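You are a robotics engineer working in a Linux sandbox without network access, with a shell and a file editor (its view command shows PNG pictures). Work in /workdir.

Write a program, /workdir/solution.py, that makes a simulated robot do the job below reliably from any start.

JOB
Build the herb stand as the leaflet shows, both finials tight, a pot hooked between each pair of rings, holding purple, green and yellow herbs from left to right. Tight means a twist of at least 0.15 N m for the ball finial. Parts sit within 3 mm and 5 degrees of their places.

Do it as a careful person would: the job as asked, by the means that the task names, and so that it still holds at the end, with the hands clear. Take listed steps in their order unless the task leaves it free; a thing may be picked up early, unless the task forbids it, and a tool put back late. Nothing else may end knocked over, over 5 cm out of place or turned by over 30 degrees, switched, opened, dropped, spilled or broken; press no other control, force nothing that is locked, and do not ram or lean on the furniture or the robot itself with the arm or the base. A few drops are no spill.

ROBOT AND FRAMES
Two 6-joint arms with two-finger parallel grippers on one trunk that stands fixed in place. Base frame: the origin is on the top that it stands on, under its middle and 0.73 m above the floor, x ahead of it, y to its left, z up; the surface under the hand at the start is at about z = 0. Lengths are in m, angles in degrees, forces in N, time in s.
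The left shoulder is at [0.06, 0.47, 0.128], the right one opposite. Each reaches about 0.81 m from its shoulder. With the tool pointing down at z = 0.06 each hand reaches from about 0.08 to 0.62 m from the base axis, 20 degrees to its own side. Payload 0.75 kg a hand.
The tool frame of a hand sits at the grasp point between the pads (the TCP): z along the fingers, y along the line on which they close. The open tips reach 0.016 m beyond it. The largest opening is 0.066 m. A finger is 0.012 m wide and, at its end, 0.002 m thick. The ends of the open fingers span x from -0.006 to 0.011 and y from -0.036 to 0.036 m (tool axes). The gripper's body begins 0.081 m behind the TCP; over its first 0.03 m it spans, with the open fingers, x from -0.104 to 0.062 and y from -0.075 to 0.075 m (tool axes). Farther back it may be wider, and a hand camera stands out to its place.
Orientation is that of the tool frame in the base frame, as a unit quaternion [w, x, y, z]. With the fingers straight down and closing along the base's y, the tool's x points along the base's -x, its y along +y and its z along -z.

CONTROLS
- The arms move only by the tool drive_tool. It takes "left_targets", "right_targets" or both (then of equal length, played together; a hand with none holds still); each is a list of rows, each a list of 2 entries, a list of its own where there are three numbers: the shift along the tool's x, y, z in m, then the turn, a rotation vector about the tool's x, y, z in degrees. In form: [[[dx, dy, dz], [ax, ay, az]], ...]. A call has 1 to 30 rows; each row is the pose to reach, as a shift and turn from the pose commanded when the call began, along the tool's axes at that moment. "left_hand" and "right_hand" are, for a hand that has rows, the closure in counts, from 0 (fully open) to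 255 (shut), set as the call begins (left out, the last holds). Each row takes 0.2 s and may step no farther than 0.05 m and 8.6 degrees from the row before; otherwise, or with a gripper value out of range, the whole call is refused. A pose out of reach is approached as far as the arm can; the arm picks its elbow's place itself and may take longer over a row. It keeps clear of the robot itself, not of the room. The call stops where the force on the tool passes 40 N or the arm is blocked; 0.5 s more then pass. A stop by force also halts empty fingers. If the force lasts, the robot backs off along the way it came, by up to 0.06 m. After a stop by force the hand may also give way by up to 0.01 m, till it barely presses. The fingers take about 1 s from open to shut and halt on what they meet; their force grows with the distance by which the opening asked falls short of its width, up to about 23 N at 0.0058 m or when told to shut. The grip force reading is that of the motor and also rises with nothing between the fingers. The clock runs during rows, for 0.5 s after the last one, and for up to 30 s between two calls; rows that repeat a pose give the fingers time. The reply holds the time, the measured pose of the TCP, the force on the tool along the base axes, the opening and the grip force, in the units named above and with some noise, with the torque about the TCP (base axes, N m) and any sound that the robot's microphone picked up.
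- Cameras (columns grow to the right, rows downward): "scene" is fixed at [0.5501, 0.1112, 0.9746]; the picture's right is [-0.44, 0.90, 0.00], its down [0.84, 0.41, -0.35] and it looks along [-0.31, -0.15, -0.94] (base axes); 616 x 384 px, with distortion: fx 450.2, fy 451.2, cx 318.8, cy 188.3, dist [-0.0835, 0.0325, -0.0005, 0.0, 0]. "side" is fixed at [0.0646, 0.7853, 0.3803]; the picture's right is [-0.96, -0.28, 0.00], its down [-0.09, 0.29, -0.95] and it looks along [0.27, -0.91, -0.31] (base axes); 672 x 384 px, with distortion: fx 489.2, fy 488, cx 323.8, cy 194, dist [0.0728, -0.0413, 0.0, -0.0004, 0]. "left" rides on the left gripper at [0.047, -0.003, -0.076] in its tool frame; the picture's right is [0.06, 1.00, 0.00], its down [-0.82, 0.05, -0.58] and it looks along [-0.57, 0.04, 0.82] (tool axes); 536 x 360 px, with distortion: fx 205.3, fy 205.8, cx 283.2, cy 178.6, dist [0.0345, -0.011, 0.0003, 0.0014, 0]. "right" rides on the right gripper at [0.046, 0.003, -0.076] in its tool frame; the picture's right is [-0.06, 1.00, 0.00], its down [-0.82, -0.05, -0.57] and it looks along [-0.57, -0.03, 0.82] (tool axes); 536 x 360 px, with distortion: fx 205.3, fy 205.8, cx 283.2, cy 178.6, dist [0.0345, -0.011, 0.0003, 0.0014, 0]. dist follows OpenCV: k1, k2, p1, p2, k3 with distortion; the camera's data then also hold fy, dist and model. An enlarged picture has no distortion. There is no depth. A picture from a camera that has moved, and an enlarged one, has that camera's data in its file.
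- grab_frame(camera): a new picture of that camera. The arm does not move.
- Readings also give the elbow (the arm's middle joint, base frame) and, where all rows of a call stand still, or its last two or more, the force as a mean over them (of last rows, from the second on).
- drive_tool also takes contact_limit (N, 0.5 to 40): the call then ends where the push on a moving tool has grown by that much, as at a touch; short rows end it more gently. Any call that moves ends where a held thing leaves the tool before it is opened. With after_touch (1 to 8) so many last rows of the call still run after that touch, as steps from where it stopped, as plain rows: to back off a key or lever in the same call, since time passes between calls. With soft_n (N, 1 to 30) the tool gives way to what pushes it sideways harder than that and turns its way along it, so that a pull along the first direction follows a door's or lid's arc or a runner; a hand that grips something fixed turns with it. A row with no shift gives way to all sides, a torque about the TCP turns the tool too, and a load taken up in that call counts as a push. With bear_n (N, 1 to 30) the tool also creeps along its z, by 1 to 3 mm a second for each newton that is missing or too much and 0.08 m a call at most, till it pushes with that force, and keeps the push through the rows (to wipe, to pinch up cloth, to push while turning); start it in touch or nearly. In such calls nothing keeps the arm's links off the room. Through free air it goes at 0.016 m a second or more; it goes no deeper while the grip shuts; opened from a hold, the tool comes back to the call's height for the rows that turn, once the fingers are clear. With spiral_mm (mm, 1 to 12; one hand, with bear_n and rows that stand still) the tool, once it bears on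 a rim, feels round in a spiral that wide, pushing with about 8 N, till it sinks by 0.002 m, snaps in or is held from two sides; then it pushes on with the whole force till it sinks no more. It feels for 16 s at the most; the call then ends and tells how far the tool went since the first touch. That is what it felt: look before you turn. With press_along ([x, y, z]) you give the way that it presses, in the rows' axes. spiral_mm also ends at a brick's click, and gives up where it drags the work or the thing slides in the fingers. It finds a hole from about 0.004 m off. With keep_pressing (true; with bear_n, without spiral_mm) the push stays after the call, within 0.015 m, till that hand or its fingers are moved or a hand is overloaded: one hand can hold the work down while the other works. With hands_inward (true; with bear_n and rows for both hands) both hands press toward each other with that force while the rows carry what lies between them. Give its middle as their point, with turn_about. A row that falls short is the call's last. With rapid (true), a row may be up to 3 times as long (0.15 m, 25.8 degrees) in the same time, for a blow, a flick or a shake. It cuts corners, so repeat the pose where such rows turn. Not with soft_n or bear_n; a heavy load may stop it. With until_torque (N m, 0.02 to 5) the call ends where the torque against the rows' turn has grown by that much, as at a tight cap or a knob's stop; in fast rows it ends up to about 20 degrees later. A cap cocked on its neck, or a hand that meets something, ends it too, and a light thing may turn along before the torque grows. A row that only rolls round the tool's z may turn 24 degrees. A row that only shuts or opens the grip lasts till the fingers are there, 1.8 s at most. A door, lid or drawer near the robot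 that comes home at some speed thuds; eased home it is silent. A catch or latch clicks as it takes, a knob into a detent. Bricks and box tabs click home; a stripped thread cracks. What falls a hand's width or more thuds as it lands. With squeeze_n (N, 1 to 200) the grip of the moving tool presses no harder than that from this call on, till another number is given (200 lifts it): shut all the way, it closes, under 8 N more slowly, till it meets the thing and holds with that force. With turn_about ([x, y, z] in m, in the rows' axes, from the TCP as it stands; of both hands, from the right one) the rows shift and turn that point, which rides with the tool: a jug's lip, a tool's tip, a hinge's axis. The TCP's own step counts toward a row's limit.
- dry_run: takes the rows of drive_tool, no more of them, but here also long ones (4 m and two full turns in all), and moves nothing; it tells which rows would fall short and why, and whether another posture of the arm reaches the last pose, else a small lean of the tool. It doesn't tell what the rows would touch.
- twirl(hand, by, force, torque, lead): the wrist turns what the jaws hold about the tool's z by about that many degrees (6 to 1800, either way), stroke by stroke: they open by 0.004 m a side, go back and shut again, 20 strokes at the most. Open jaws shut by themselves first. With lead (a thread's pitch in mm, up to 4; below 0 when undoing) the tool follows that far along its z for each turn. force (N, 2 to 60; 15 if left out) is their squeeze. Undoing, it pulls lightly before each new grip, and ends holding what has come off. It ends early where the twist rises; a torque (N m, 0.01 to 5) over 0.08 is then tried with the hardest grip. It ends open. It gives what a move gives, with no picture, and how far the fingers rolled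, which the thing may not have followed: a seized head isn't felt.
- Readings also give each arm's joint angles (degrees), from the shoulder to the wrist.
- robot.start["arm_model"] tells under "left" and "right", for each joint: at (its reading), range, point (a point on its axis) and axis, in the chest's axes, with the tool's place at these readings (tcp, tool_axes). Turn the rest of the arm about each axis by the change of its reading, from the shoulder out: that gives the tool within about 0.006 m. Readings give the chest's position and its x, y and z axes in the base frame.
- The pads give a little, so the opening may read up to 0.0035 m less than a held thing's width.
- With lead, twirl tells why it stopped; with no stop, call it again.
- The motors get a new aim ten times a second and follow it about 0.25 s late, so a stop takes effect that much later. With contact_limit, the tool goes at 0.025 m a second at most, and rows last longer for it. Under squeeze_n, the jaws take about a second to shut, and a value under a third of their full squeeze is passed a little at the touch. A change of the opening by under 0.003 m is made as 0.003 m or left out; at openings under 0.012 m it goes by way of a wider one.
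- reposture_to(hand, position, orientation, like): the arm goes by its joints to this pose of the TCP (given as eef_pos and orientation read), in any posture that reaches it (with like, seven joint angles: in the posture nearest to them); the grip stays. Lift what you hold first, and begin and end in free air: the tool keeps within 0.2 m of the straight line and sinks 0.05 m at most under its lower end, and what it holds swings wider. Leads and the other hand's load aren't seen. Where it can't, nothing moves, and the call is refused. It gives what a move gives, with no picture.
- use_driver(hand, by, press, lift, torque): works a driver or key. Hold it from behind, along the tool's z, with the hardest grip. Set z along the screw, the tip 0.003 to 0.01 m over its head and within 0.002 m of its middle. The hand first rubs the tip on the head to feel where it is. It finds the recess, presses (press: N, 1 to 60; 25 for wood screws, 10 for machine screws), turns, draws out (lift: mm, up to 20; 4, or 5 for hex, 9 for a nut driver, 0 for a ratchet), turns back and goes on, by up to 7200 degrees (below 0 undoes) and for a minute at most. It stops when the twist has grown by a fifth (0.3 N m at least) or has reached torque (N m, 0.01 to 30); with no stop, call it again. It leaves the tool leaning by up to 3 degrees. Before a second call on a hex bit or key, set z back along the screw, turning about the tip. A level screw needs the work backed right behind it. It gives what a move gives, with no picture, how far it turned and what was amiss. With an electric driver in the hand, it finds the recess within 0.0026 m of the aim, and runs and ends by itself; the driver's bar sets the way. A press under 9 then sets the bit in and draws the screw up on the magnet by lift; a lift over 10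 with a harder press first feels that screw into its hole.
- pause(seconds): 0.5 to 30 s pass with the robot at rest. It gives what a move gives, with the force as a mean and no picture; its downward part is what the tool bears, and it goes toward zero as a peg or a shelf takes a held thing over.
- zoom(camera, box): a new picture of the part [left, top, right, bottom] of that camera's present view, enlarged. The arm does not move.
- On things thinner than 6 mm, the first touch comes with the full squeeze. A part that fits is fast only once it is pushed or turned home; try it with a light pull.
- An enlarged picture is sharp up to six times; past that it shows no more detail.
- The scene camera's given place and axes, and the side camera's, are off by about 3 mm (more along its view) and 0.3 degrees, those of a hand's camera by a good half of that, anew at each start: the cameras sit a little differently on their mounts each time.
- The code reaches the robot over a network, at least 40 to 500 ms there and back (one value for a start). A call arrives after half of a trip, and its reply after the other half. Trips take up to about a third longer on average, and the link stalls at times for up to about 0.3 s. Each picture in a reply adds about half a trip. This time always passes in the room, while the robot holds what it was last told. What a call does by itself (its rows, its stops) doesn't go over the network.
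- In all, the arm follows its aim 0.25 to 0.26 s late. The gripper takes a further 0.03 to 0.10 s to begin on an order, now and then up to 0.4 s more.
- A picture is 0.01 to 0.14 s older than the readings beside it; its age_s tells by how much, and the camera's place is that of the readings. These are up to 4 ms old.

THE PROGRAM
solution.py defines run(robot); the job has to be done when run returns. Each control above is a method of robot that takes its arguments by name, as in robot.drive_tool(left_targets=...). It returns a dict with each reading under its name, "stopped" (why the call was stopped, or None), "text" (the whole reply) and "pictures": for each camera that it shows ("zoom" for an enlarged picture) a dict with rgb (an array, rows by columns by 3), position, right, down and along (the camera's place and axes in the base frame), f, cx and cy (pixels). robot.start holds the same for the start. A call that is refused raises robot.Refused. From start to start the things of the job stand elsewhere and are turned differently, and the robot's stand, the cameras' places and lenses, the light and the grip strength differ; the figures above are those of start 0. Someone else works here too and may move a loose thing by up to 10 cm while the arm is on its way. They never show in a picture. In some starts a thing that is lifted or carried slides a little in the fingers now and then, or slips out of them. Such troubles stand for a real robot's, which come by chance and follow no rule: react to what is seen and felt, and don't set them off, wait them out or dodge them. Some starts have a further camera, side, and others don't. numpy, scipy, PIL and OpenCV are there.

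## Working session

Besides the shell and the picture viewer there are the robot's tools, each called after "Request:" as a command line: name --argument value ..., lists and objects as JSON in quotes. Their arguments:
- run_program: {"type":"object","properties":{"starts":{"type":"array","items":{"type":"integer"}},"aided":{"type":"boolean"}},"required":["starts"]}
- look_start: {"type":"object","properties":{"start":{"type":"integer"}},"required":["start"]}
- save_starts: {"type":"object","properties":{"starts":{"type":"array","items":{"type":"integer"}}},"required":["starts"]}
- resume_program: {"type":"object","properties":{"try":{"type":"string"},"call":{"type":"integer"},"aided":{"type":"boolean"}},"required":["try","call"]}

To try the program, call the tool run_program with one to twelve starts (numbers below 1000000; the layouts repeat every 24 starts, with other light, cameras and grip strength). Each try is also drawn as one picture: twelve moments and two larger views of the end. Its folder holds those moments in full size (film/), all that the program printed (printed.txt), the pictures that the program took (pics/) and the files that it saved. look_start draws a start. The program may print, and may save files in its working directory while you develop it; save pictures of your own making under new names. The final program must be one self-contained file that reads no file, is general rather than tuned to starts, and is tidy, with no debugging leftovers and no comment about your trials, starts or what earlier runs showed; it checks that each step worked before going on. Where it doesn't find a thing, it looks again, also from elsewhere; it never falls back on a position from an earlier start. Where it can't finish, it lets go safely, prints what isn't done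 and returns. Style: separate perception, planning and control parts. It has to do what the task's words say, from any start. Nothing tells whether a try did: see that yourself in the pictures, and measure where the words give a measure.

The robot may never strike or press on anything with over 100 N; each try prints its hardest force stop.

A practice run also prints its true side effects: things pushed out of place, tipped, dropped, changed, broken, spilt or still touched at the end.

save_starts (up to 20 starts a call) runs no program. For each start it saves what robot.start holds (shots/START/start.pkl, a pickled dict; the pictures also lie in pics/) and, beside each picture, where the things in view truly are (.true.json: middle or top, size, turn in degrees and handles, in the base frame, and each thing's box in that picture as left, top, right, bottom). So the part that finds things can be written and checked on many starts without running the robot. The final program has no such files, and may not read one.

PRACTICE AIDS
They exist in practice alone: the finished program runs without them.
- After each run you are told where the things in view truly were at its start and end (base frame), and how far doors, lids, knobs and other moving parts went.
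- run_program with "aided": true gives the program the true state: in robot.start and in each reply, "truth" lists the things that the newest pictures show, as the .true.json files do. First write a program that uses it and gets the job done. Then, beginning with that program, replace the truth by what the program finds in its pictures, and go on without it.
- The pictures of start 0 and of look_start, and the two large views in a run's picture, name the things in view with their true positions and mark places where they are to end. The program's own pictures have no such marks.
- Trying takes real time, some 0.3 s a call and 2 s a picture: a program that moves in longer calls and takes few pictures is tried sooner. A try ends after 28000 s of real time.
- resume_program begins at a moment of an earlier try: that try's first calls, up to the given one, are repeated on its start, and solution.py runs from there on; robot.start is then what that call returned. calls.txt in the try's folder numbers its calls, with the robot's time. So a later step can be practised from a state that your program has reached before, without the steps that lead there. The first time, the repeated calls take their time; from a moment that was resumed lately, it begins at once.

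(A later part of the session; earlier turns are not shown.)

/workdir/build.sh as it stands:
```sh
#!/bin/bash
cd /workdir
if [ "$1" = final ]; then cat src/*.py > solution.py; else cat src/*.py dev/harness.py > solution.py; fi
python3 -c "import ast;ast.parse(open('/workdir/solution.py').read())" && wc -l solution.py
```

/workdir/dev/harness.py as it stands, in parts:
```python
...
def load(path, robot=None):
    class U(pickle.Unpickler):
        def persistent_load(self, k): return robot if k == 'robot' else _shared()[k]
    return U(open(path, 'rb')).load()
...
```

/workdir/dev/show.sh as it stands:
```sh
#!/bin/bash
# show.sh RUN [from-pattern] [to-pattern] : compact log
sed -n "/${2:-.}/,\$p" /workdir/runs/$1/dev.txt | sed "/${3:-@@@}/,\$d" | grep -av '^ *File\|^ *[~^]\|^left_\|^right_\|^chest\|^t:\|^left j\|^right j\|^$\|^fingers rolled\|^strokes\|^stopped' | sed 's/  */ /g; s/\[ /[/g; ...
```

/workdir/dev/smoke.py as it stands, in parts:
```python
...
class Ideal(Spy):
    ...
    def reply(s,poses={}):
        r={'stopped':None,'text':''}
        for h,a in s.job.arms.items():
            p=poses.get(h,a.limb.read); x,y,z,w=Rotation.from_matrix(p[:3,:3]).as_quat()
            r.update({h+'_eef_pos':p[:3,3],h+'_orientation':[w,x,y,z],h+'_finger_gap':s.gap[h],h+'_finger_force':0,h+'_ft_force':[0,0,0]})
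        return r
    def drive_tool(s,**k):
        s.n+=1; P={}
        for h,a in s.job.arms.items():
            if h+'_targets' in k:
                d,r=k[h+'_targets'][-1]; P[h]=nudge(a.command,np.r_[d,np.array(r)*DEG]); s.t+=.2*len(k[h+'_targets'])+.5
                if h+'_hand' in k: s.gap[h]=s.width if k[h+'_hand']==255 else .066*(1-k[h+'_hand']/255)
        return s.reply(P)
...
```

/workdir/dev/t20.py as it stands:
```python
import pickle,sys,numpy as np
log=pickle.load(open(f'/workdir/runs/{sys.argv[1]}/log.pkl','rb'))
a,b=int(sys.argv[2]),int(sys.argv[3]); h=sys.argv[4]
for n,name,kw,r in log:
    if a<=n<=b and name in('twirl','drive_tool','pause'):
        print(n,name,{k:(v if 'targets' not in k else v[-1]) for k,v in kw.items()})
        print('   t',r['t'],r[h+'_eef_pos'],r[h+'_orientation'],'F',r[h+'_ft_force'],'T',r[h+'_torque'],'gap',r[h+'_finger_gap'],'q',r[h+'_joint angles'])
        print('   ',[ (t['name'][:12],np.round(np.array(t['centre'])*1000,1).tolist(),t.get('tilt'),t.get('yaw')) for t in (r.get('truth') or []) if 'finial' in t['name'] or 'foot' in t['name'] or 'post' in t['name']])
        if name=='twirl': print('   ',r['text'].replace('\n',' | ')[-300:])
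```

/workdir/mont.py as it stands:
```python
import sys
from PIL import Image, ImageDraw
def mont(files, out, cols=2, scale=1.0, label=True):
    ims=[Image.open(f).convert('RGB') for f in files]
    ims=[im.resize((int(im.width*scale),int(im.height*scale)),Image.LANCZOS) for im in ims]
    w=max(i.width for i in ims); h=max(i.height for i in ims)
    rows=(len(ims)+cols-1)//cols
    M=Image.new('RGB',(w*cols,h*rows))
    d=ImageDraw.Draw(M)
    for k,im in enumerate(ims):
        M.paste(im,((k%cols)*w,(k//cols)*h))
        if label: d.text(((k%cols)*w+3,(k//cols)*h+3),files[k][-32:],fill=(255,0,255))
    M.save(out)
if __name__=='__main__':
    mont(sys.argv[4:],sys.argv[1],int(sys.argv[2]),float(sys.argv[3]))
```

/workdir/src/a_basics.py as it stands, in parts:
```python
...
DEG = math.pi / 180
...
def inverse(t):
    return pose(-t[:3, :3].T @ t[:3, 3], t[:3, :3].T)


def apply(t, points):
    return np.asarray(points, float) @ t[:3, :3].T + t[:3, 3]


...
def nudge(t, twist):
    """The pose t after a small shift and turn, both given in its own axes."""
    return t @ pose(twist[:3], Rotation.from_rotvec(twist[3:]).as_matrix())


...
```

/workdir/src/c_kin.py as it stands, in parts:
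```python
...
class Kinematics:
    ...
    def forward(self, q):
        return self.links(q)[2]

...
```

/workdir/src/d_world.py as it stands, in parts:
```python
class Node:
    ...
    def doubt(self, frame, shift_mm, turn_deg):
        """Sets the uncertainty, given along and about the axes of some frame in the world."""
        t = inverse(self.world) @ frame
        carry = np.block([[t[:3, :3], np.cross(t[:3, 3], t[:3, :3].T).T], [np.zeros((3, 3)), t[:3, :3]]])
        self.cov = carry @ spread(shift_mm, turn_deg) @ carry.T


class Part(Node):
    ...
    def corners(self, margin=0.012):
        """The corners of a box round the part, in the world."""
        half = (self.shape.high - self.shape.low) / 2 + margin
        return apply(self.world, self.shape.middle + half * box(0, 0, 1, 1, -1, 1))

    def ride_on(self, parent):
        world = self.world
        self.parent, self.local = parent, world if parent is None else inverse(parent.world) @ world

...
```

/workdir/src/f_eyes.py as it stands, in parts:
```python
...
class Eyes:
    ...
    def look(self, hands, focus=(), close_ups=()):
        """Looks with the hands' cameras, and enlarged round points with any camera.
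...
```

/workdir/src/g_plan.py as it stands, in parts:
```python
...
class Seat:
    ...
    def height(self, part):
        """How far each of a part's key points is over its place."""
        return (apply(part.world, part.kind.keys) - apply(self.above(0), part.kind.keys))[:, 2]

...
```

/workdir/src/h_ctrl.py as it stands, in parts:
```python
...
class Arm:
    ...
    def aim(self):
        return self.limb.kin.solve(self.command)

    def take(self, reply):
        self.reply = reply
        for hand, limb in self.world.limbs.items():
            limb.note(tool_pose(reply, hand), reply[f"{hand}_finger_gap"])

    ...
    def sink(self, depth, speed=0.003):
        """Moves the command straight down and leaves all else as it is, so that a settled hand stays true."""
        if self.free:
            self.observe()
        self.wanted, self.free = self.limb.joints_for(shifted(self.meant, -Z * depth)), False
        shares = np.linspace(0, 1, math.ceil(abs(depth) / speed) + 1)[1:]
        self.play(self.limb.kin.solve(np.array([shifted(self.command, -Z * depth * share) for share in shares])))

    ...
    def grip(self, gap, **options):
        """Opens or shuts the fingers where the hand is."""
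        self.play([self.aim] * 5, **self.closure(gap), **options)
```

```bash
cd /workdir; python3 dev/t20.py 020_start5 392 405 left | cut -c1-330; python3 dev/t20.py 020_start5 440 453 right | cut -c1-330
```

```text
394 twirl {'hand': 'left', 'by': 1080, 'force': 15, 'torque': 0.3, 'lead': 1.25}
   t 554.5 [0.3335, 0.1673, 0.2057] [0.013, 0.994, -0.102, -0.032] F [-2.2, 2.5, -1.0] T [-0.03, 0.04, -0.02] gap 0.0406 q [46.2, 10.7, 0.0, 80.6, 3.5, 90.5, -145.6]
    [('square post', [335.0, -128.0, 106.0], 0, 0.0), ('square post', [335.0, 162.0, 106.0], 0, 177.0), ('ball finial', [335.0, 162.0, 198.0], 0, 106.0), ('ball finial', [310.0, -208.0, 27.0], 0, -90.0), ('herb stand f', [310.0, 17.0, 32.0], 0, -90.0)]
     | right_finger_gap: 0.066 | right_finger_force: 0.0 | right_joint angles: [70.6, 22.8, 0.0, 58.9, -7.3, 64.1, 14.6] | right_elbow: [0.1169, -0.3078, 0.3809] | chest position: [0.0001, -0.0, 0.128] | chest axes: [[1.0, 0.0, 0.0], [0.0, 1.0, 0.0], [0.0, 0.0, 1.0]] | fingers rolled: 519.0 | strokes: 9
397 twirl {'hand': 'left', 'by': 1080, 'force': 15, 'torque': 0.3, 'lead': 1.25}
   t 616.7 [0.3341, 0.1691, 0.2017] [0.014, 0.985, -0.169, -0.034] F [-2.6, 3.6, -2.7] T [-0.14, -0.08, 0.01] gap 0.0401 q [45.9, 10.8, 0.0, 81.3, 3.5, 90.2, -153.6]
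    [('square post', [335.0, -128.0, 106.0], 0, 0.0), ('square post', [335.0, 162.0, 106.0], 0, 178.0), ('ball finial', [335.0, 162.0, 195.0], 0, -79.0), ('ball finial', [310.0, -208.0, 27.0], 0, -90.0), ('herb stand f', [310.0, 17.0, 32.0], 0, -90.0)]
     | right_finger_gap: 0.066 | right_finger_force: 0.1 | right_joint angles: [70.7, 22.8, 0.0, 58.9, -7.3, 64.1, 14.6] | right_elbow: [0.1169, -0.3078, 0.3809] | chest position: [0.0001, -0.0, 0.128] | chest axes: [[1.0, 0.0, 0.0], [0.0, 1.0, 0.0], [0.0, 0.0, 1.0]] | fingers rolled: 910.0 | strokes: 6
400 twirl {'hand': 'left', 'by': 1080, 'force': 15, 'torque': 0.3, 'lead': 1.25}
   t 684.1 [0.334, 0.1698, 0.195] [0.011, 0.989, -0.141, -0.037] F [-0.4, 0.4, -0.1] T [-0.14, -0.08, 0.01] gap 0.0391 q [45.9, 11.0, 0.0, 82.2, 3.5, 89.3, -150.5]
    [('square post', [335.0, -128.0, 106.0], 0, 0.0), ('square post', [335.0, 162.0, 106.0], 0, 178.0), ('ball finial', [335.0, 162.0, 192.0], 0, -115.0), ('ball finial', [310.0, -208.0, 27.0], 0, -90.0), ('herb stand f', [310.0, 17.0, 32.0], 0, -90.0)]
     | right_finger_gap: 0.066 | right_finger_force: 0.1 | right_joint angles: [70.7, 22.8, 0.0, 58.9, -7.3, 64.1, 14.7] | right_elbow: [0.1169, -0.3078, 0.3809] | chest position: [0.0001, -0.0, 0.128] | chest axes: [[1.0, 0.0, 0.0], [0.0, 1.0, 0.0], [0.0, 0.0, 1.0]] | fingers rolled: 773.0 | strokes: 7
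403 twirl {'hand': 'left', 'by': 1080, 'force': 15, 'torque': 0.3, 'lead': 1.25}
   t 728.4 [0.3338, 0.168, 0.1926] [-0.037, 0.402, 0.915, -0.017] F [-0.1, -0.8, 0.8] T [-0.03, -0.01, 0.02] gap 0.0566 q [46.1, 11.7, 0.0, 81.7, 3.4, 89.8, -1.4]
    [('square post', [335.0, -128.0, 106.0], 0, 0.0), ('square post', [335.0, 163.0, 106.0], 0, 178.0), ('ball finial', [335.0, 163.0, 192.0], 0, -123.0), ('ball finial', [310.0, -208.0, 27.0], 0, -90.0), ('herb stand f', [310.0, 17.0, 32.0], 0, -90.0)]
    int angles: [70.7, 22.8, 0.0, 58.9, -7.3, 64.1, 14.7] | right_elbow: [0.1169, -0.3078, 0.3809] | chest position: [0.0001, -0.0, 0.128] | chest axes: [[1.0, 0.0, 0.0], [0.0, 1.0, 0.0], [0.0, 0.0, 1.0]] | fingers rolled: 210.0 | strokes: 4 | stopped: the twist at the wrist rose to the torque asked for
442 twirl {'hand': 'right', 'by': 1080, 'force': 15, 'torque': 0.3, 'lead': 1.25}
   t 837.9 [0.3356, -0.1236, 0.211] [-0.006, 0.749, 0.662, 0.004] F [3.5, 2.9, 2.6] T [-0.1, 0.14, 0.0] gap 0.0614 q [51.3, 16.2, 0.0, 71.7, 0.6, 91.5, 148.4]
    [('square post', [335.0, -127.0, 106.0], 0, -2.0), ('square post', [335.0, 163.0, 106.0], 0, 178.0), ('ball finial', [335.0, 163.0, 192.0], 0, -123.0), ('ball finial', [335.0, -127.0, 199.0], 0, -97.0), ('herb stand f', [310.0, 18.0, 32.0], 0, -90.0)]
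    0] | right_finger_gap: 0.0614 | right_finger_force: 0.1 | right_joint angles: [51.3, 16.2, 0.0, 71.7, 0.6, 91.5, 148.4] | right_elbow: [0.1481, -0.3601, 0.4] | chest position: [0.0001, -0.0, 0.128] | chest axes: [[1.0, 0.0, 0.0], [0.0, 1.0, 0.0], [0.0, 0.0, 1.0]] | fingers rolled: 400.0 | strokes: 7
445 twirl {'hand': 'right', 'by': 1080, 'force': 15, 'torque': 0.3, 'lead': 1.25}
   t 900.3 [0.3313, -0.1209, 0.1966] [-0.009, 0.734, 0.679, -0.003] F [-3.2, -4.0, -2.7] T [0.07, -0.07, 0.01] gap 0.0413 q [51.7, 16.6, 0.0, 73.8, 1.1, 89.7, 146.1]
    [('square post', [335.0, -128.0, 106.0], 0, -3.0), ('square post', [335.0, 163.0, 106.0], 0, 178.0), ('ball finial', [335.0, 163.0, 192.0], 0, -123.0), ('ball finial', [335.0, -128.0, 197.0], 0, -88.0), ('herb stand f', [310.0, 18.0, 32.0], 0, -90.0)]
    ] | right_finger_gap: 0.0413 | right_finger_force: 0.0 | right_joint angles: [51.7, 16.6, 0.0, 73.8, 1.1, 89.7, 146.1] | right_elbow: [0.1489, -0.358, 0.399] | chest position: [0.0001, -0.0, 0.128] | chest axes: [[1.0, 0.0, 0.0], [0.0, 1.0, 0.0], [0.0, 0.0, 1.0]] | fingers rolled: 357.0 | strokes: 7
448 twirl {'hand': 'right', 'by': 1080, 'force': 15, 'torque': 0.3, 'lead': 1.25}
   t 968.0 [0.3325, -0.122, 0.1965] [-0.008, 0.78, 0.625, -0.005] F [0.0, 0.0, 0.5] T [-0.12, 0.13, 0.0] gap 0.0658 q [51.5, 16.8, 0.0, 73.6, 1.1, 90.1, 154.0]
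    [('square post', [335.0, -127.0, 106.0], 0, -2.0), ('square post', [335.0, 162.0, 106.0], 0, 178.0), ('ball finial', [335.0, 163.0, 192.0], 0, -123.0), ('ball finial', [335.0, -127.0, 195.0], 0, -86.0), ('herb stand f', [310.0, 18.0, 32.0], 0, -90.0)]
     | right_finger_gap: 0.0658 | right_finger_force: 0.1 | right_joint angles: [51.5, 16.8, 0.0, 73.6, 1.1, 90.1, 154.0] | right_elbow: [0.1491, -0.3579, 0.398] | chest position: [0.0001, -0.0, 0.128] | chest axes: [[1.0, 0.0, 0.0], [0.0, 1.0, 0.0], [0.0, 0.0, 1.0]] | fingers rolled: 720.0 | strokes: 5
451 twirl {'hand': 'right', 'by': 1080, 'force': 15, 'torque': 0.3, 'lead': 1.25}
   t 1043.4 [0.3308, -0.1231, 0.1888] [-0.007, 0.516, 0.857, -0.009] F [-1.6, -2.6, -1.7] T [0.11, -0.09, 0.0] gap 0.0658 q [51.7, 16.9, 0.0, 74.9, 0.7, 89.3, 113.8]
    [('square post', [335.0, -127.0, 106.0], 0, -3.0), ('square post', [335.0, 163.0, 106.0], 0, 178.0), ('ball finial', [335.0, 163.0, 192.0], 0, -123.0), ('ball finial', [335.0, -127.0, 192.0], 0, -80.0), ('herb stand f', [310.0, 18.0, 32.0], 0, -90.0)]
    oint angles: [51.7, 16.9, 0.0, 74.9, 0.7, 89.3, 113.8] | right_elbow: [0.149, -0.3572, 0.3979] | chest position: [0.0001, -0.0, 0.128] | chest axes: [[1.0, 0.0, 0.0], [0.0, 1.0, 0.0], [0.0, 0.0, 1.0]] | fingers rolled: 679.0 | strokes: 6 | stopped: the twist at the wrist rose to the torque asked for
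```

```bash
cd /workdir; cat > dev/x_screw.py <<'E'
def say(job, arm, tag):
    r, h = arm.reply, arm.name
    tr = [(t['name'][:6], np.round(np.array(t['centre']) * 1000).astype(int).tolist(), t.get('yaw')) for t in (r.get('truth') or []) if ('finial' in t['name'] and t['centre'][2] > .1) or 'foot' in t['name']]
    print(tag, 't', r['t'], np.array(r[h + '_eef_pos']) * 1000, 'F', r[h + '_ft_force'], 'T', r[h + '_torque'], 'gap', r[h + '_finger_gap'], r[h + '_finger_force'], 'q6', r[h + '_joint angles'][6], 'aim', round(arm.aim[5], 1), tr)
def roll(arm, degrees, step=24, dz=0, **options):
    count = math.ceil(abs(degrees) / step)
    rows = [[[0, 0, dz * (k + 1) / count], [0, 0, degrees * (k + 1) / count]] for k in range(count)]
    arm.take(arm.robot.drive_tool(**{f"{arm.name}_targets": rows}, **options))
    if arm.reply['stopped']:
        print('   TEXT', [l for l in arm.reply['text'].split('\n') if not l.startswith(('left_', 'right_', 'chest'))])
        q = arm.aim; q[5] = arm.limb.q[5]; arm.command = arm.limb.kin.forward(q)
    else:
        arm.command = nudge(arm.command, np.array([0, 0, dz, 0, 0, degrees * DEG]))
    arm.wanted = np.r_[arm.wanted[:5], arm.limb.q[5]]
    return arm.reply['stopped']
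def script(job, spy, first):
    arm = job.arms['left']; limb = arm.limb; part = limb.held; seat = job.seats[-1]; sense = limb.kin.sense
    arm.sink(-0.006); say(job, arm, 'eased')
    part.ride_on(None); limb.held = None
    for k in range(11):
        try:
            stop = roll(arm, 165 - sense * limb.q[5], 11.5 if k % 2 else 20, until_torque=0.08)
        except Exception as e:
            print('refused', e); return
        say(job, arm, f'fwd {k}')
        if stop: break
        arm.grip(0.036); say(job, arm, ' open')
        roll(arm, -165 - sense * limb.q[5]); say(job, arm, ' back')
        arm.sink(0.00115)
        part.doubt(part.world, (1, 1, 2), 1)
        job.eyes.look(['left', 'right'], [part], [('right', part.corners())]); print('   height', seat.height(part) * 1000, 'ball in tool', apply(inverse(arm.pose) @ part.world, Z * .023) * 1000)
        arm.grip(0.0, squeeze_n=12); say(job, arm, ' shut')
    arm.grip(0.036); say(job, arm, ' open')
    roll(arm, -sense * limb.q[5]); say(job, arm, ' back')
    arm.grip(0.0, squeeze_n=200); say(job, arm, ' shut')
    for k in range(14):
        roll(arm, 3, 1.0); say(job, arm, f'   +3')
        if abs(arm.reply['left_torque'][2]) > 0.45: break
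    arm.grip(0.036); say(job, arm, ' open')
E
echo '{"script":"x_screw.py","resume":"/workdir/runs/020_start1/ck50_429.pkl"}' > dev/conf.json; ./build.sh; tail -5 runs/020_start1/calls.txt; grep -n '^429\|^ *429' runs/020_start1/calls.txt
```

```text
1998 solution.py
438 726.8 s zoom
439 808.3 s twirl
440 808.4 s grab_frame
441 808.6 s zoom
442 810.9 s drive_tool
429:429 524.3 s zoom
```

Request:
resume_program --try "020_start1" --call 429 --aided true

```text
start 1: the program ran to its end; ended at 652 s after 69 calls; force stops 0; side effects: none; picture: runs/021_start1/film.png
truly, at the start (base frame, m): name plate middle [0.375, -0.033, 0.026], turned -90.0 degrees; square post middle [0.34, -0.258, 0.086], turned -90.0 degrees; square rail middle [0.154, -0.06, 0.026], turned 88.0 degrees; hanging pot middle [0.316, 0.281, 0.049], turned 31.0 degrees; round rail middle [0.106, -0.033, 0.024], turned -90.0 degrees; purple lavender bunch middle [0.194, -0.376, 0.06], turned -176.0 degrees; yellow camomile bunch middle [0.334, -0.382, 0.06], turned 61.0 degrees; hanging pot middle [0.211, 0.287, 0.049], turned -90.0 degrees; green basil bunch middle [0.097, -0.297, 0.06], turned -82.0 degrees; square post middle [0.34, 0.192, 0.086], turned -90.0 degrees; hanging pot middle [0.166, 0.192, 0.049], turned -90.0 degrees; ball finial middle [0.26, 0.192, 0.027], turned -90.0 degrees; ball finial middle [0.26, -0.258, 0.027], turned -90.0 degrees; herb stand foot middle [0.26, -0.033, 0.032], turned -90.0 degrees; white work board middle [0.24, -0.033, 0.017], turned -90.0 degrees; leaflet middle [0.521, 0.057, 0.133], turned -89.0 degrees
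truly, at the end (base frame, m): name plate middle [0.22, -0.032, 0.046], turned -90.0 degrees; square post middle [0.285, -0.177, 0.106], turned 0.0 degrees; square rail middle [0.285, -0.032, 0.105], turned 90.0 degrees; hanging pot middle [0.317, 0.281, 0.049], turned 31.0 degrees; round rail middle [0.285, -0.033, 0.166], turned -90.0 degrees; purple lavender bunch middle [0.194, -0.376, 0.06], turned -176.0 degrees; yellow camomile bunch middle [0.334, -0.382, 0.06], turned 61.0 degrees; hanging pot middle [0.211, 0.287, 0.049], turned -90.0 degrees; green basil bunch middle [0.097, -0.297, 0.06], turned -82.0 degrees; square post middle [0.285, 0.112, 0.106], turned 177.0 degrees; hanging pot middle [0.166, 0.192, 0.049], turned -90.0 degrees; ball finial middle [0.285, 0.112, 0.192], turned -144.0 degrees; ball finial middle [0.26, -0.258, 0.027], turned -90.0 degrees; herb stand foot middle [0.26, -0.033, 0.032], turned -90.0 degrees; white work board middle [0.24, -0.033, 0.017], turned -90.0 degrees; leaflet middle [0.521, 0.057, 0.133], turned -89.0 degrees
```

```bash
cd /workdir; sed 's/  */ /g' runs/021_start1/dev.txt | grep -av '^left_\|^right_\|^chest' | sed "s/, ('herb s', \[260, -33, 32\], -90.0)//; s/'ball f', //" | cut -c1-260
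```

```text
resumed /workdir/runs/020_start1/ck50_429.pkl
eased t 525.6 [287.8 116.9 209.4] F [-2.8, 4.1, 1.4] T [-0.26, -0.08, -0.01] gap 0.0257 26.5 q6 -4.2 aim -4.4 [([285, 113, 200], -119.0)]
fwd 0 t 529.6 [287.6 115.7 208.4] F [0.0, -2.3, 1.8] T [-0.18, 0.09, 0.04] gap 0.0257 26.7 q6 -164.8 aim -165.2 [([285, 112, 199], 81.0)]
 open t 531.4 [288.6 117. 208.2] F [-1.2, 0.1, 0.2] T [-0.15, -0.07, 0.0] gap 0.0356 0.1 q6 -165.0 aim -165.2 [([285, 112, 199], 81.0)]
 back t 534.9 [288.9 117.7 207.5] F [-1.2, 1.0, -0.5] T [-0.14, -0.09, -0.01] gap 0.0356 0.0 q6 164.3 aim 164.9 [([285, 112, 199], 81.0)]
 [437] look l d0.5/0.24 r d0.3/0.13 marks 0.96 | finial 0.89/70 d1.2/0.9 E(-0.5 0.9 0.7 t1/0)
 height [7.19] ball in tool [0.44 1.22 4.2 ]
 shut t 538.6 [289. 117.7 207.1] F [-0.1, 1.5, 2.4] T [0.04, 0.07, 0.01] gap 0.026 10.3 q6 164.9 aim 164.9 [([286, 113, 199], 81.0)]
fwd 1 t 547.0 [287.7 116.1 205.3] F [-0.7, -0.7, 2.3] T [0.05, 0.06, 0.05] gap 0.0257 10.4 q6 -164.7 aim -165.1 [([285, 112, 198], 111.0)]
 open t 548.9 [288. 116.3 205.2] F [-1.3, 1.6, 0.3] T [-0.06, 0.0, 0.01] gap 0.0359 0.1 q6 -164.8 aim -165.1 [([285, 112, 198], 111.0)]
 back t 552.3 [288.9 116.9 205. ] F [1.1, -2.5, 2.1] T [0.12, 0.11, 0.06] gap 0.0359 0.0 q6 164.4 aim 164.7 [([285, 112, 198], 111.0)]
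 [445] look l d0.6/0.20 r d0.3/0.08 marks 0.96 | finial 0.92/66 d1.2/0.1 E(-0.4 1.0 0.5 t1/0)
 height [5.96] ball in tool [-0.27 0.85 2.29]
 shut t 556.0 [288.5 116.7 203.1] F [2.4, -3.0, 5.5] T [0.13, 0.05, 0.03] gap 0.0244 9.7 q6 164.6 aim 164.7 [([286, 112, 198], 111.0)]
fwd 2 t 562.5 [288. 116.8 202.3] F [-0.6, -0.8, -0.4] T [-0.01, 0.02, 0.06] gap 0.0242 10.3 q6 -164.3 aim -164.9 [([285, 113, 198], 144.0)]
 open t 564.4 [288. 116.8 202.3] F [-1.1, 0.5, -1.7] T [-0.05, -0.04, 0.01] gap 0.0363 0.1 q6 -164.6 aim -164.9 [([285, 112, 197], 145.0)]
 back t 567.8 [288.4 117.6 202.6] F [-0.5, 1.3, -0.6] T [0.04, 0.07, 0.03] gap 0.0363 0.1 q6 164.1 aim 164.6 [([285, 112, 197], 145.0)]
 [453] look l d0.4/0.23 r d0.3/0.09 marks 0.96 | finial 0.94/62 d1.1/0.2 E(-0.5 1.3 0.4 t1/0)
 height [4.9] ball in tool [0.26 0.73 1.77]
 shut t 571.6 [288.3 117.2 201.9] F [0.3, -1.8, 1.4] T [0.03, 0.03, 0.03] gap 0.0242 10.7 q6 164.4 aim 164.6 [([285, 113, 197], 144.0)]
fwd 3 t 578.0 [288.6 116.5 200.5] F [-1.2, 1.9, -0.4] T [-0.2, -0.1, 0.03] gap 0.0242 10.4 q6 -164.5 aim -164.9 [([286, 112, 196], 175.0)]
 open t 579.8 [288.6 116.5 200.5] F [0.5, -0.3, 0.0] T [-0.05, -0.06, 0.03] gap 0.0361 0.1 q6 -165.0 aim -164.9 [([285, 112, 196], 175.0)]
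 back t 583.2 [288.6 117.3 200.9] F [-1.6, 1.7, -1.3] T [-0.08, -0.06, 0.0] gap 0.0361 0.1 q6 164.7 aim 165.1 [([285, 112, 196], 175.0)]
 [461] look l d0.4/0.31 r d0.2/0.10 marks 0.96 | finial 0.93/61 d1.4/0.7 E(-0.7 1.3 0.0 t1/0)
 height [3.52] ball in tool [-0.05 0.95 1.54]
 shut t 587.2 [288.5 117.1 200.9] F [-0.6, -0.4, 2.2] T [0.12, 0.05, 0.0] gap 0.0246 11.0 q6 165.0 aim 165.1 [([286, 113, 196], 175.0)]
fwd 4 t 593.8 [288.4 116.2 199.7] F [1.5, -2.6, 0.5] T [0.07, 0.09, 0.02] gap 0.0242 11.3 q6 -164.3 aim -164.9 [([286, 112, 195], -153.0)]
 open t 595.6 [288.4 116.3 199.5] F [0.4, -0.5, 1.5] T [0.04, 0.01, 0.04] gap 0.0363 0.1 q6 -164.6 aim -164.9 [([285, 112, 195], -153.0)]
 back t 599.0 [288.8 117.3 199.7] F [0.0, -0.3, 0.2] T [-0.03, 0.06, 0.0] gap 0.0363 0.1 q6 164.3 aim 164.6 [([285, 112, 195], -153.0)]
 [469] look l d0.4/0.29 r d0.2/0.19 marks 0.94 | finial 0.92/60 d1.2/0.3 E(-0.7 1.3 -0.2 t1/0)
 height [2.31] ball in tool [-0.27 0.86 1.39]
 shut t 603.0 [288.7 117.1 199.7] F [-0.5, 0.4, -0.2] T [-0.01, 0.01, -0.02] gap 0.0242 10.2 q6 164.4 aim 164.6 [([286, 112, 195], -153.0)]
fwd 5 t 611.1 [288.8 116.5 198.7] F [1.1, -1.3, 1.1] T [0.18, -0.01, 0.0] gap 0.024 10.1 q6 -164.3 aim -164.8 [([286, 112, 194], -119.0)]
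 open t 612.9 [288.8 116.5 198.7] F [-0.2, 0.1, -0.5] T [-0.08, -0.04, -0.03] gap 0.0361 0.1 q6 -164.9 aim -164.8 [([285, 113, 194], -119.0)]
 back t 616.3 [288.8 116.6 198.6] F [1.0, -1.7, 1.9] T [0.06, 0.07, -0.01] gap 0.0361 0.1 q6 164.4 aim 165.0 [([285, 113, 194], -119.0)]
 [477] look l d0.4/0.20 r d0.3/0.18 marks 0.95 | finial 0.93/61 d1.3/0.5 E(-0.7 0.6 -0.5 t1/0)
 height [1.03] ball in tool [-1.31 0.68 1.56]
 shut t 620.0 [288.9 116.5 198.5] F [-0.4, -1.1, 2.4] T [0.06, -0.02, 0.04] gap 0.0244 10.3 q6 164.8 aim 165.0 [([286, 113, 194], -119.0)]
fwd 6 t 624.9 [288.3 116. 197.3] F [-0.8, 0.2, -0.9] T [-0.26, -0.11, 0.05] gap 0.0242 10.0 q6 -164.2 aim -164.9 [([285, 112, 193], -88.0)]
 open t 626.7 [288.6 116.9 197.6] F [-1.9, 1.6, -1.7] T [-0.1, -0.09, -0.01] gap 0.0363 0.1 q6 -165.0 aim -164.9 [([285, 112, 193], -88.0)]
 back t 630.1 [289.4 116.7 197.6] F [1.2, -1.3, 1.0] T [0.08, 0.1, -0.02] gap 0.0363 0.1 q6 164.9 aim 165.1 [([285, 112, 193], -88.0)]
 [485] look l d0.5/0.23 r d0.3/0.17 marks 0.93 | finial 0.95/59 d1.1/0.6 E(-0.6 1.4 -0.6 t2/0)
 height [-0.08] ball in tool [-1.13 1.33 1.56]
 shut t 634.0 [289.2 116.3 197.5] F [0.6, -0.9, -0.4] T [0.1, 0.05, 0.02] gap 0.0244 10.3 q6 165.0 aim 165.1 [([286, 113, 193], -88.0)]
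 [487] drive_tool: stopped in row 4 (left hand): the torque grew by the amount asked; the commanded pose is now the measured one
 TEXT ['t: 636.3', "left joints allow a turn about the tool's z of: [300.0, -40.0]", 'stopped in row 4 (left hand): the torque grew by the amount asked; the commanded pose is now the measured one']
fwd 7 t 636.3 [288.8 116.1 197.1] F [-1.7, 1.5, 0.1] T [0.02, -0.05, -0.08] gap 0.0242 9.9 q6 125.5 aim 125.6 [([286, 112, 193], -126.0)]
 open t 638.1 [288.9 116.1 197.1] F [-0.6, 0.6, -1.0] T [0.02, -0.04, 0.0] gap 0.0363 0.0 q6 126.3 aim 125.6 [([285, 112, 192], -127.0)]
 back t 639.9 [288.8 116.4 197.1] F [-0.4, 0.4, -1.1] T [0.0, 0.03, -0.01] gap 0.0363 0.1 q6 0.7 aim -0.7 [([285, 112, 192], -127.0)]
 shut t 641.9 [288.8 116.1 197.1] F [-0.5, 0.4, -0.1] T [0.01, -0.01, 0.01] gap 0.024 27.0 q6 0.5 aim -0.7 [([285, 112, 192], -127.0)]
 +3 t 643.1 [288.8 116.1 197.1] F [-0.9, 0.2, 0.1] T [-0.1, -0.02, 0.17] gap 0.024 27.7 q6 -1.7 aim -3.7 [([285, 112, 192], -129.0)]
 +3 t 644.4 [288.9 116.1 197. ] F [0.9, -0.6, -0.2] T [0.0, 0.02, 0.19] gap 0.024 27.3 q6 -4.4 aim -6.7 [([285, 112, 192], -132.0)]
 +3 t 645.6 [288.9 116.2 197. ] F [-0.7, 0.0, -0.1] T [-0.01, -0.08, 0.24] gap 0.024 27.4 q6 -7.2 aim -9.7 [([285, 112, 192], -135.0)]
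 +3 t 646.8 [288.9 116.2 197. ] F [-0.9, 0.3, -0.8] T [-0.04, -0.06, 0.29] gap 0.024 27.0 q6 -9.9 aim -12.7 [([286, 112, 192], -137.0)]
 +3 t 648.0 [289. 116.2 197. ] F [0.7, 0.1, 0.3] T [0.09, 0.02, 0.36] gap 0.024 27.1 q6 -12.5 aim -15.7 [([286, 112, 192], -140.0)]
 +3 t 649.3 [289. 116.2 197. ] F [-1.0, 0.0, -0.3] T [0.01, -0.06, 0.42] gap 0.024 27.4 q6 -15.2 aim -18.7 [([286, 113, 192], -142.0)]
 +3 t 650.5 [289.1 116.2 196.9] F [0.6, -2.2, 3.3] T [0.18, 0.06, 0.47] gap 0.024 26.8 q6 -17.6 aim -21.7 [([286, 113, 192], -144.0)]
 open t 652.3 [289. 116.2 196.8] F [1.2, -1.6, 0.3] T [0.15, 0.06, 0.03] gap 0.0361 0.1 q6 -20.5 aim -21.7 [([285, 112, 192], -144.0)]
calls 498 t 652.3 real 179 {'drive_tool': 161, 'grab_frame': 11, 'zoom': 5}
```

```bash
cd /workdir; ls shots | tr '\n' ' '; ls shots/6 shots/6/pics 2>/dev/null; python3 - <<'E'
import json,glob
for s in (6,7,8,11,0,3):
    f=glob.glob(f'/workdir/shots/{s}/**/*scene*.true.json',recursive=True)[0]
    T=json.load(open(f)); T=T if isinstance(T,list) else T.get('things',T)
    print(s)
    for t in T:
        if 'bunch' in t['name'] or 'finial' in t['name'] or 'foot' in t['name'] : print('   ',{k:v for k,v in t.items() if k not in('box','handles')})
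E
```

```text
0 1 10 11 2 24 25 26 27 3 4 5 6 7 8 9 shots/6:
pics
start.pkl

shots/6/pics:
000_left.json
000_left.png
000_left.true.json
000_right.json
000_right.png
000_right.true.json
000_scene.json
000_scene.png
000_scene.true.json
000_side.json
000_side.png
000_side.true.json
6
    {'name': 'purple lavender bunch', 'centre': [0.494, -0.341, 0.022], 'size': [0.045, 0.045, 0.103], 'yaw': 82.0, 'tilt': 88, 'foot_top_z': [-0.003, 0.047]}
    {'name': 'yellow camomile bunch', 'centre': [0.221, -0.487, 0.022], 'size': [0.045, 0.045, 0.103], 'yaw': -179.0, 'tilt': 88, 'foot_top_z': [-0.011, 0.055]}
    {'name': 'green basil bunch', 'centre': [0.203, -0.268, 0.06], 'size': [0.045, 0.045, 0.103], 'yaw': 120.0, 'tilt': 0, 'foot_top_z': [0.008, 0.111]}
    {'name': 'ball finial', 'centre': [0.26, 0.192, 0.027], 'size': [0.028, 0.028, 0.037], 'yaw': -90.0, 'tilt': 0, 'foot_top_z': [0.008, 0.045]}
    {'name': 'ball finial', 'centre': [0.26, -0.258, 0.027], 'size': [0.028, 0.028, 0.037], 'yaw': -90.0, 'tilt': 0, 'foot_top_z': [0.008, 0.045]}
    {'name': 'herb stand foot', 'centre': [0.26, -0.033, 0.032], 'size': [0.35, 0.12, 0.048], 'yaw': -90.0, 'tilt': 0, 'foot_top_z': [0.008, 0.056]}
7
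    {'name': 'purple lavender bunch', 'centre': [0.438, -0.283, 0.06], 'size': [0.045, 0.045, 0.103], 'yaw': 9.0, 'tilt': 0, 'foot_top_z': [0.008, 0.111]}
    {'name': 'yellow camomile bunch', 'centre': [0.206, -0.287, 0.06], 'size': [0.045, 0.045, 0.103], 'yaw': -158.0, 'tilt': 0, 'foot_top_z': [0.008, 0.111]}
    {'name': 'green basil bunch', 'centre': [0.035, -0.272, 0.022], 'size': [0.045, 0.045, 0.103], 'yaw': -85.0, 'tilt': 88, 'foot_top_z': [-0.011, 0.055]}
    {'name': 'ball finial', 'centre': [0.31, 0.242, 0.027], 'size': [0.028, 0.028, 0.037], 'yaw': -90.0, 'tilt': 0, 'foot_top_z': [0.008, 0.045]}
    {'name': 'ball finial', 'centre': [0.31, -0.208, 0.027], 'size': [0.028, 0.028, 0.037], 'yaw': -90.0, 'tilt': 0, 'foot_top_z': [0.008, 0.045]}
    {'name': 'herb stand foot', 'centre': [0.31, 0.017, 0.032], 'size': [0.35, 0.12, 0.048], 'yaw': -90.0, 'tilt': 0, 'foot_top_z': [0.008, 0.056]}
8
    {'name': 'purple lavender bunch', 'centre': [0.474, -0.287, 0.06], 'size': [0.045, 0.045, 0.103], 'yaw': 179.0, 'tilt': 0, 'foot_top_z': [0.008, 0.111]}
    {'name': 'yellow camomile bunch', 'centre': [0.462, -0.425, 0.022], 'size': [0.045, 0.045, 0.103], 'yaw': -175.0, 'tilt': 88, 'foot_top_z': [-0.005, 0.049]}
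    {'name': 'green basil bunch', 'centre': [0.28, -0.314, 0.06], 'size': [0.045, 0.045, 0.103], 'yaw': -170.0, 'tilt': 0, 'foot_top_z': [0.008, 0.111]}
    {'name': 'ball finial', 'centre': [0.36, 0.242, 0.027], 'size': [0.028, 0.028, 0.037], 'yaw': -90.0, 'tilt': 0, 'foot_top_z': [0.008, 0.045]}
    {'name': 'ball finial', 'centre': [0.36, -0.208, 0.027], 'size': [0.028, 0.028, 0.037], 'yaw': -90.0, 'tilt': 0, 'foot_top_z': [0.008, 0.045]}
    {'name': 'herb stand foot', 'centre': [0.36, 0.017, 0.032], 'size': [0.35, 0.12, 0.048], 'yaw': -90.0, 'tilt': 0, 'foot_top_z': [0.008, 0.056]}
11
    {'name': 'purple lavender bunch', 'centre': [0.254, -0.43, 0.022], 'size': [0.045, 0.045, 0.103], 'yaw': -159.0, 'tilt': 88, 'foot_top_z': [-0.01, 0.055]}
    {'name': 'yellow camomile bunch', 'centre': [0.282, -0.284, 0.06], 'size': [0.045, 0.045, 0.103], 'yaw': 50.0, 'tilt': 0, 'foot_top_z': [0.008, 0.111]}
    {'name': 'green basil bunch', 'centre': [0.116, -0.26, 0.06], 'size': [0.045, 0.045, 0.103], 'yaw': 71.0, 'tilt': 0, 'foot_top_z': [0.008, 0.111]}
    {'name': 'ball finial', 'centre': [0.273, 0.25, 0.022], 'size': [0.028, 0.028, 0.037], 'yaw': 113.0, 'tilt': 87, 'foot_top_z': [0.007, 0.036]}
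    {'name': 'ball finial', 'centre': [0.26, -0.208, 0.027], 'size': [0.028, 0.028, 0.037], 'yaw': -90.0, 'tilt': 0, 'foot_top_z': [0.008, 0.045]}
    {'name': 'herb stand foot', 'centre': [0.26, 0.017, 0.032], 'size': [0.35, 0.12, 0.048], 'yaw': -90.0, 'tilt': 0, 'foot_top_z': [0.008, 0.056]}
0
    {'name': 'purple lavender bunch', 'centre': [0.142, -0.242, 0.06], 'size': [0.045, 0.045, 0.103], 'yaw': 77.0, 'tilt': 0, 'foot_top_z': [0.008, 0.111]}
    {'name': 'yellow camomile bunch', 'centre': [0.403, -0.287, 0.06], 'size': [0.045, 0.045, 0.103], 'yaw': -136.0, 'tilt': 0, 'foot_top_z': [0.008, 0.111]}
    {'name': 'green basil bunch', 'centre': [0.229, -0.338, 0.06], 'size': [0.045, 0.045, 0.103], 'yaw': -76.0, 'tilt': 0, 'foot_top_z': [0.008, 0.111]}
    {'name': 'ball finial', 'centre': [0.316, 0.257, 0.021], 'size': [0.028, 0.028, 0.037], 'yaw': 81.0, 'tilt': 87, 'foot_top_z': [0.004, 0.039]}
    {'name': 'ball finial', 'centre': [0.31, -0.208, 0.027], 'size': [0.028, 0.028, 0.037], 'yaw': -90.0, 'tilt': 0, 'foot_top_z': [0.008, 0.045]}
    {'name': 'herb stand foot', 'centre': [0.31, 0.017, 0.032], 'size': [0.35, 0.12, 0.048], 'yaw': -90.0, 'tilt': 0, 'foot_top_z': [0.008, 0.056]}
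3
    {'name': 'purple lavender bunch', 'centre': [0.145, -0.354, 0.06], 'size': [0.045, 0.045, 0.103], 'yaw': -89.0, 'tilt': 0, 'foot_top_z': [0.008, 0.111]}
    {'name': 'yellow camomile bunch', 'centre': [0.43, -0.357, 0.06], 'size': [0.045, 0.045, 0.103], 'yaw': -52.0, 'tilt': 0, 'foot_top_z': [0.008, 0.111]}
    {'name': 'green basil bunch', 'centre': [0.137, -0.281, 0.06], 'size': [0.045, 0.045, 0.103], 'yaw': 159.0, 'tilt': 0, 'foot_top_z': [0.008, 0.111]}
    {'name': 'ball finial', 'centre': [0.31, 0.192, 0.027], 'size': [0.028, 0.028, 0.037], 'yaw': -90.0, 'tilt': 0, 'foot_top_z': [0.008, 0.045]}
    {'name': 'ball finial', 'centre': [0.298, -0.275, 0.021], 'size': [0.028, 0.028, 0.037], 'yaw': -80.0, 'tilt': 87, 'foot_top_z': [0.004, 0.039]}
    {'name': 'herb stand foot', 'centre': [0.31, -0.033, 0.032], 'size': [0.35, 0.12, 0.048], 'yaw': -90.0, 'tilt': 0, 'foot_top_z': [0.008, 0.056]}
```

```bash
cd /workdir; W=200 dev/show.sh 020_start5 "step 11" | head -80
```

```text
=== step 11 purple herb at call 591 t 1236.7
purple herb -> purple herb: right lean -30 direct
 [595] r d3.1/0.51 m 0.93 | purple herb 0.83/188 d0.9/0.3 E(0.3 1.4 0.1 t0/0)
 [598] r d1.2/0.08 m 0.81 | purple herb 0.79/109 d0.6/0.1 E(0.3 1.2 0.7 t0/0)
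gripped purple herb 43.2 25.7
 [604] r d0.9/0.21 m 0.86 | purple herb 0.80/90 d2.3/0.5 E(0.1 0.0 3.1 t1/1)
 watcher ['[7.6 247.7 78.4] r[125. 4.3 0.8]']
 [610] missed pot: 0.34/154
 [610] r d0.6/0.24 l d1.1/0.19 m 0.91 | purple herb 0.60/205 d4.8/14.6 E(-0.3 2.4 -0.3 t12/13) | pot UNSEEN
 align miss 32.73 22.2
 settled [0.76 0.49]
 sunk 8.5: over gate [-3.67] F [-0.3, 2.9, 2.7]
 [622] missed pot: 0.50/92
 [622] r d1.1/0.21 l d0.9/0.07 m 0.94 | purple herb 0.64/149 d1.5/1.9 E(0.5 0.5 0.5 t1/4) | pot UNSEEN
 seen over gate [-2.]
 [626] missed pot: 0.50/82
 [626] r d0.3/0.13 l d0.4/0.05 m 0.93 | purple herb 0.71/185 d2.5/1.4 E(0.2 1.8 3.0 t3/5) | pot UNSEEN
 align miss 5.83 3.5
 settled [0.53 1.6 ]
 sunk 9.6: over gate [-2.96] F [2.3, 8.9, 2.1]
 sunk 3.0: over gate [-5.46] F [1.9, 8.8, 1.9]
 [633] missed pot: 0.46/94
 [633] r d0.5/0.04 l d0.3/0.11 m 0.93 | purple herb 0.66/130 d0.2/1.0 E(0.6 1.6 2.4 t2/2) | pot UNSEEN
 seen over gate [-6.07]
 home: [5.5] F [0.9, 1.6, 4.6]
 home: [4.97] F [0.0, 0.9, 5.0]
 [642] r d0.4/0.17 l d0.2/0.08 m 0.94 | purple herb 0.84/140 d5.2/2.0 E(0.1 -0.5 2.9 t3/2)
 seated off [-0.47 -0.46 4.66 0.46 -1.9 0.03]
=== step 12 green herb at call 643 t 1309.9
green herb -> green herb: right lean 30 direct
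 [646] r d2.2/0.35 m 0.85 | green herb 0.47/155 d1.1/0.4 E(-0.0 0.8 -0.3 t1/0)
 [649] missed green herb: 0.49/76
 [649] r d0.4/0.11 m 0.83 | green herb UNSEEN E(-0.0 0.8 -0.3 t1/0)
gripped green herb 42.5 25.7
 [653] missed green herb: 0.55/60
 [653] r d0.5/0.09 m 0.50 | green herb UNSEEN E(-0.2 0.8 -0.1 t1/0)
 [654] r d0.2/0.01 m 0.00 | green herb 0.69/59 d11.6/2.0 E(-0.9 1.0 11.5 t2/0)
 watcher ['[128.8 213.2 75.8] r[122.5 -28.4 -16.2]']
 [661] r d1.1/0.12 l d1.5/0.44 m 0.88 | green herb 0.69/169 d6.0/3.3 E(1.1 2.5 4.9 t3/3) | pot 0.66/79 d0.3/0.3
 align miss 9.46 3.9
 settled [0.78 0.22]
 sunk 8.2: over gate [-10.45] F [2.9, 8.9, 2.3]
 [669] missed pot: 0.58/92
 [669] r d0.8/0.17 l d0.2/0.07 m 0.85 | green herb 0.63/150 d0.2/1.0 E(1.5 2.9 4.9 t1/5) | pot UNSEEN
 seen over gate [-9.97]
 home: [6.65] F [1.7, 8.8, 6.2]
 [677] r d1.2/0.25 l d0.3/0.10 m 0.89 | green herb 0.73/145 d1.2/0.9 E(2.1 4.0 -1.1 t2/2)
 seated off [-0.28 -0.3 0.21 0.87 -0.27 0.2 ]
=== step 13 yellow herb at call 678 t 1362.3
yellow herb -> yellow herb: right lean 0 direct
 [682] r d1.9/0.41 m 0.83 | yellow herb 0.69/141 d0.4/0.1 E(0.0 1.1 -0.3 t0/0)
 [685] r d0.6/0.07 m 0.68 | yellow herb 0.63/78 d0.1/0.1 E(0.1 1.1 -0.2 t0/0)
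gripped yellow herb 42.7 25.8
 [694] r d0.4/0.14 m 0.78 | yellow herb 0.65/60 d0.7/0.9 E(0.5 0.9 0.4 t0/1)
 watcher ['[-117.3 210.6 77.4] r[107.3 33. 20.9]']
 [700] r d1.7/0.09 l d1.4/0.12 m 0.93 | yellow herb 0.78/255 d3.4/1.1 E(0.2 0.7 1.5 t2/2) | pot 0.86/243 d0.3/0.4
 align miss 5.67 12.8
 settled [0.4 1.95]
 sunk 10.0: over gate [-6.18] F [5.0, 9.0, 3.4]
 [707] r d0.5/0.08 l d0.5/0.13 m 0.90 | yellow herb 0.64/185 d1.8/0.6 E(1.1 -0.7 -0.1 t2/2) | pot 0.74/257 d0.1/0.1
 seen over gate [-7.76]
 home: [1.38] F [2.8, 5.9, 7.1]
 home: [1.27] F [1.6, 3.6, 6.8]
 [716] r d0.6/0.18 l d0.7/0.15 m 0.89 | yellow herb 0.79/141 d4.9/2.3 E(1.1 -2.8 2.4 t3/2)
 seated off [0.14 -0.78 4.01 2.3 -0.04 -0.03]
calls 717 t 1420.0 real 1497 {'drive_tool': 655, 'grab_frame': 139, 'zoom': 125, 'twirl': 473}
```

```bash
cd /workdir; ls runs/020_start5/ov | grep -E '^(595|610|622|646|649|653|654|661|700)' | tr '\n' ' '; rm -f v/m.png; cd runs/020_start5/ov; python3 ../../../mont.py ../../../v/m.png 4 0.75 595_look1.jpg 646_look1.jpg 649_look0.jpg 653_look0.jpg 610_look0.jpg 610_look1.jpg 610_look2.jpg 610_look3.jpg 661_look0.jpg 661_look1.jpg 661_look2.jpg 661_look3.jpg
```

```text
595_look0.jpg 595_look1.jpg 610_look0.jpg 610_look1.jpg 610_look2.jpg 610_look3.jpg 610_miss0.jpg 610_miss1.jpg 610_miss2.jpg 610_miss3.jpg 622_look0.jpg 622_look1.jpg 622_look2.jpg 622_miss0.jpg 622_miss1.jpg 622_miss2.jpg 646_look0.jpg 646_look1.jpg 649_look0.jpg 649_miss0.jpg 653_look0.jpg 653_miss0.jpg 654_look0.jpg 661_look0.jpg 661_look1.jpg 661_look2.jpg 661_look3.jpg 700_look0.jpg 700_look1.jpg 700_look2.jpg 700_look3.jpg 
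```

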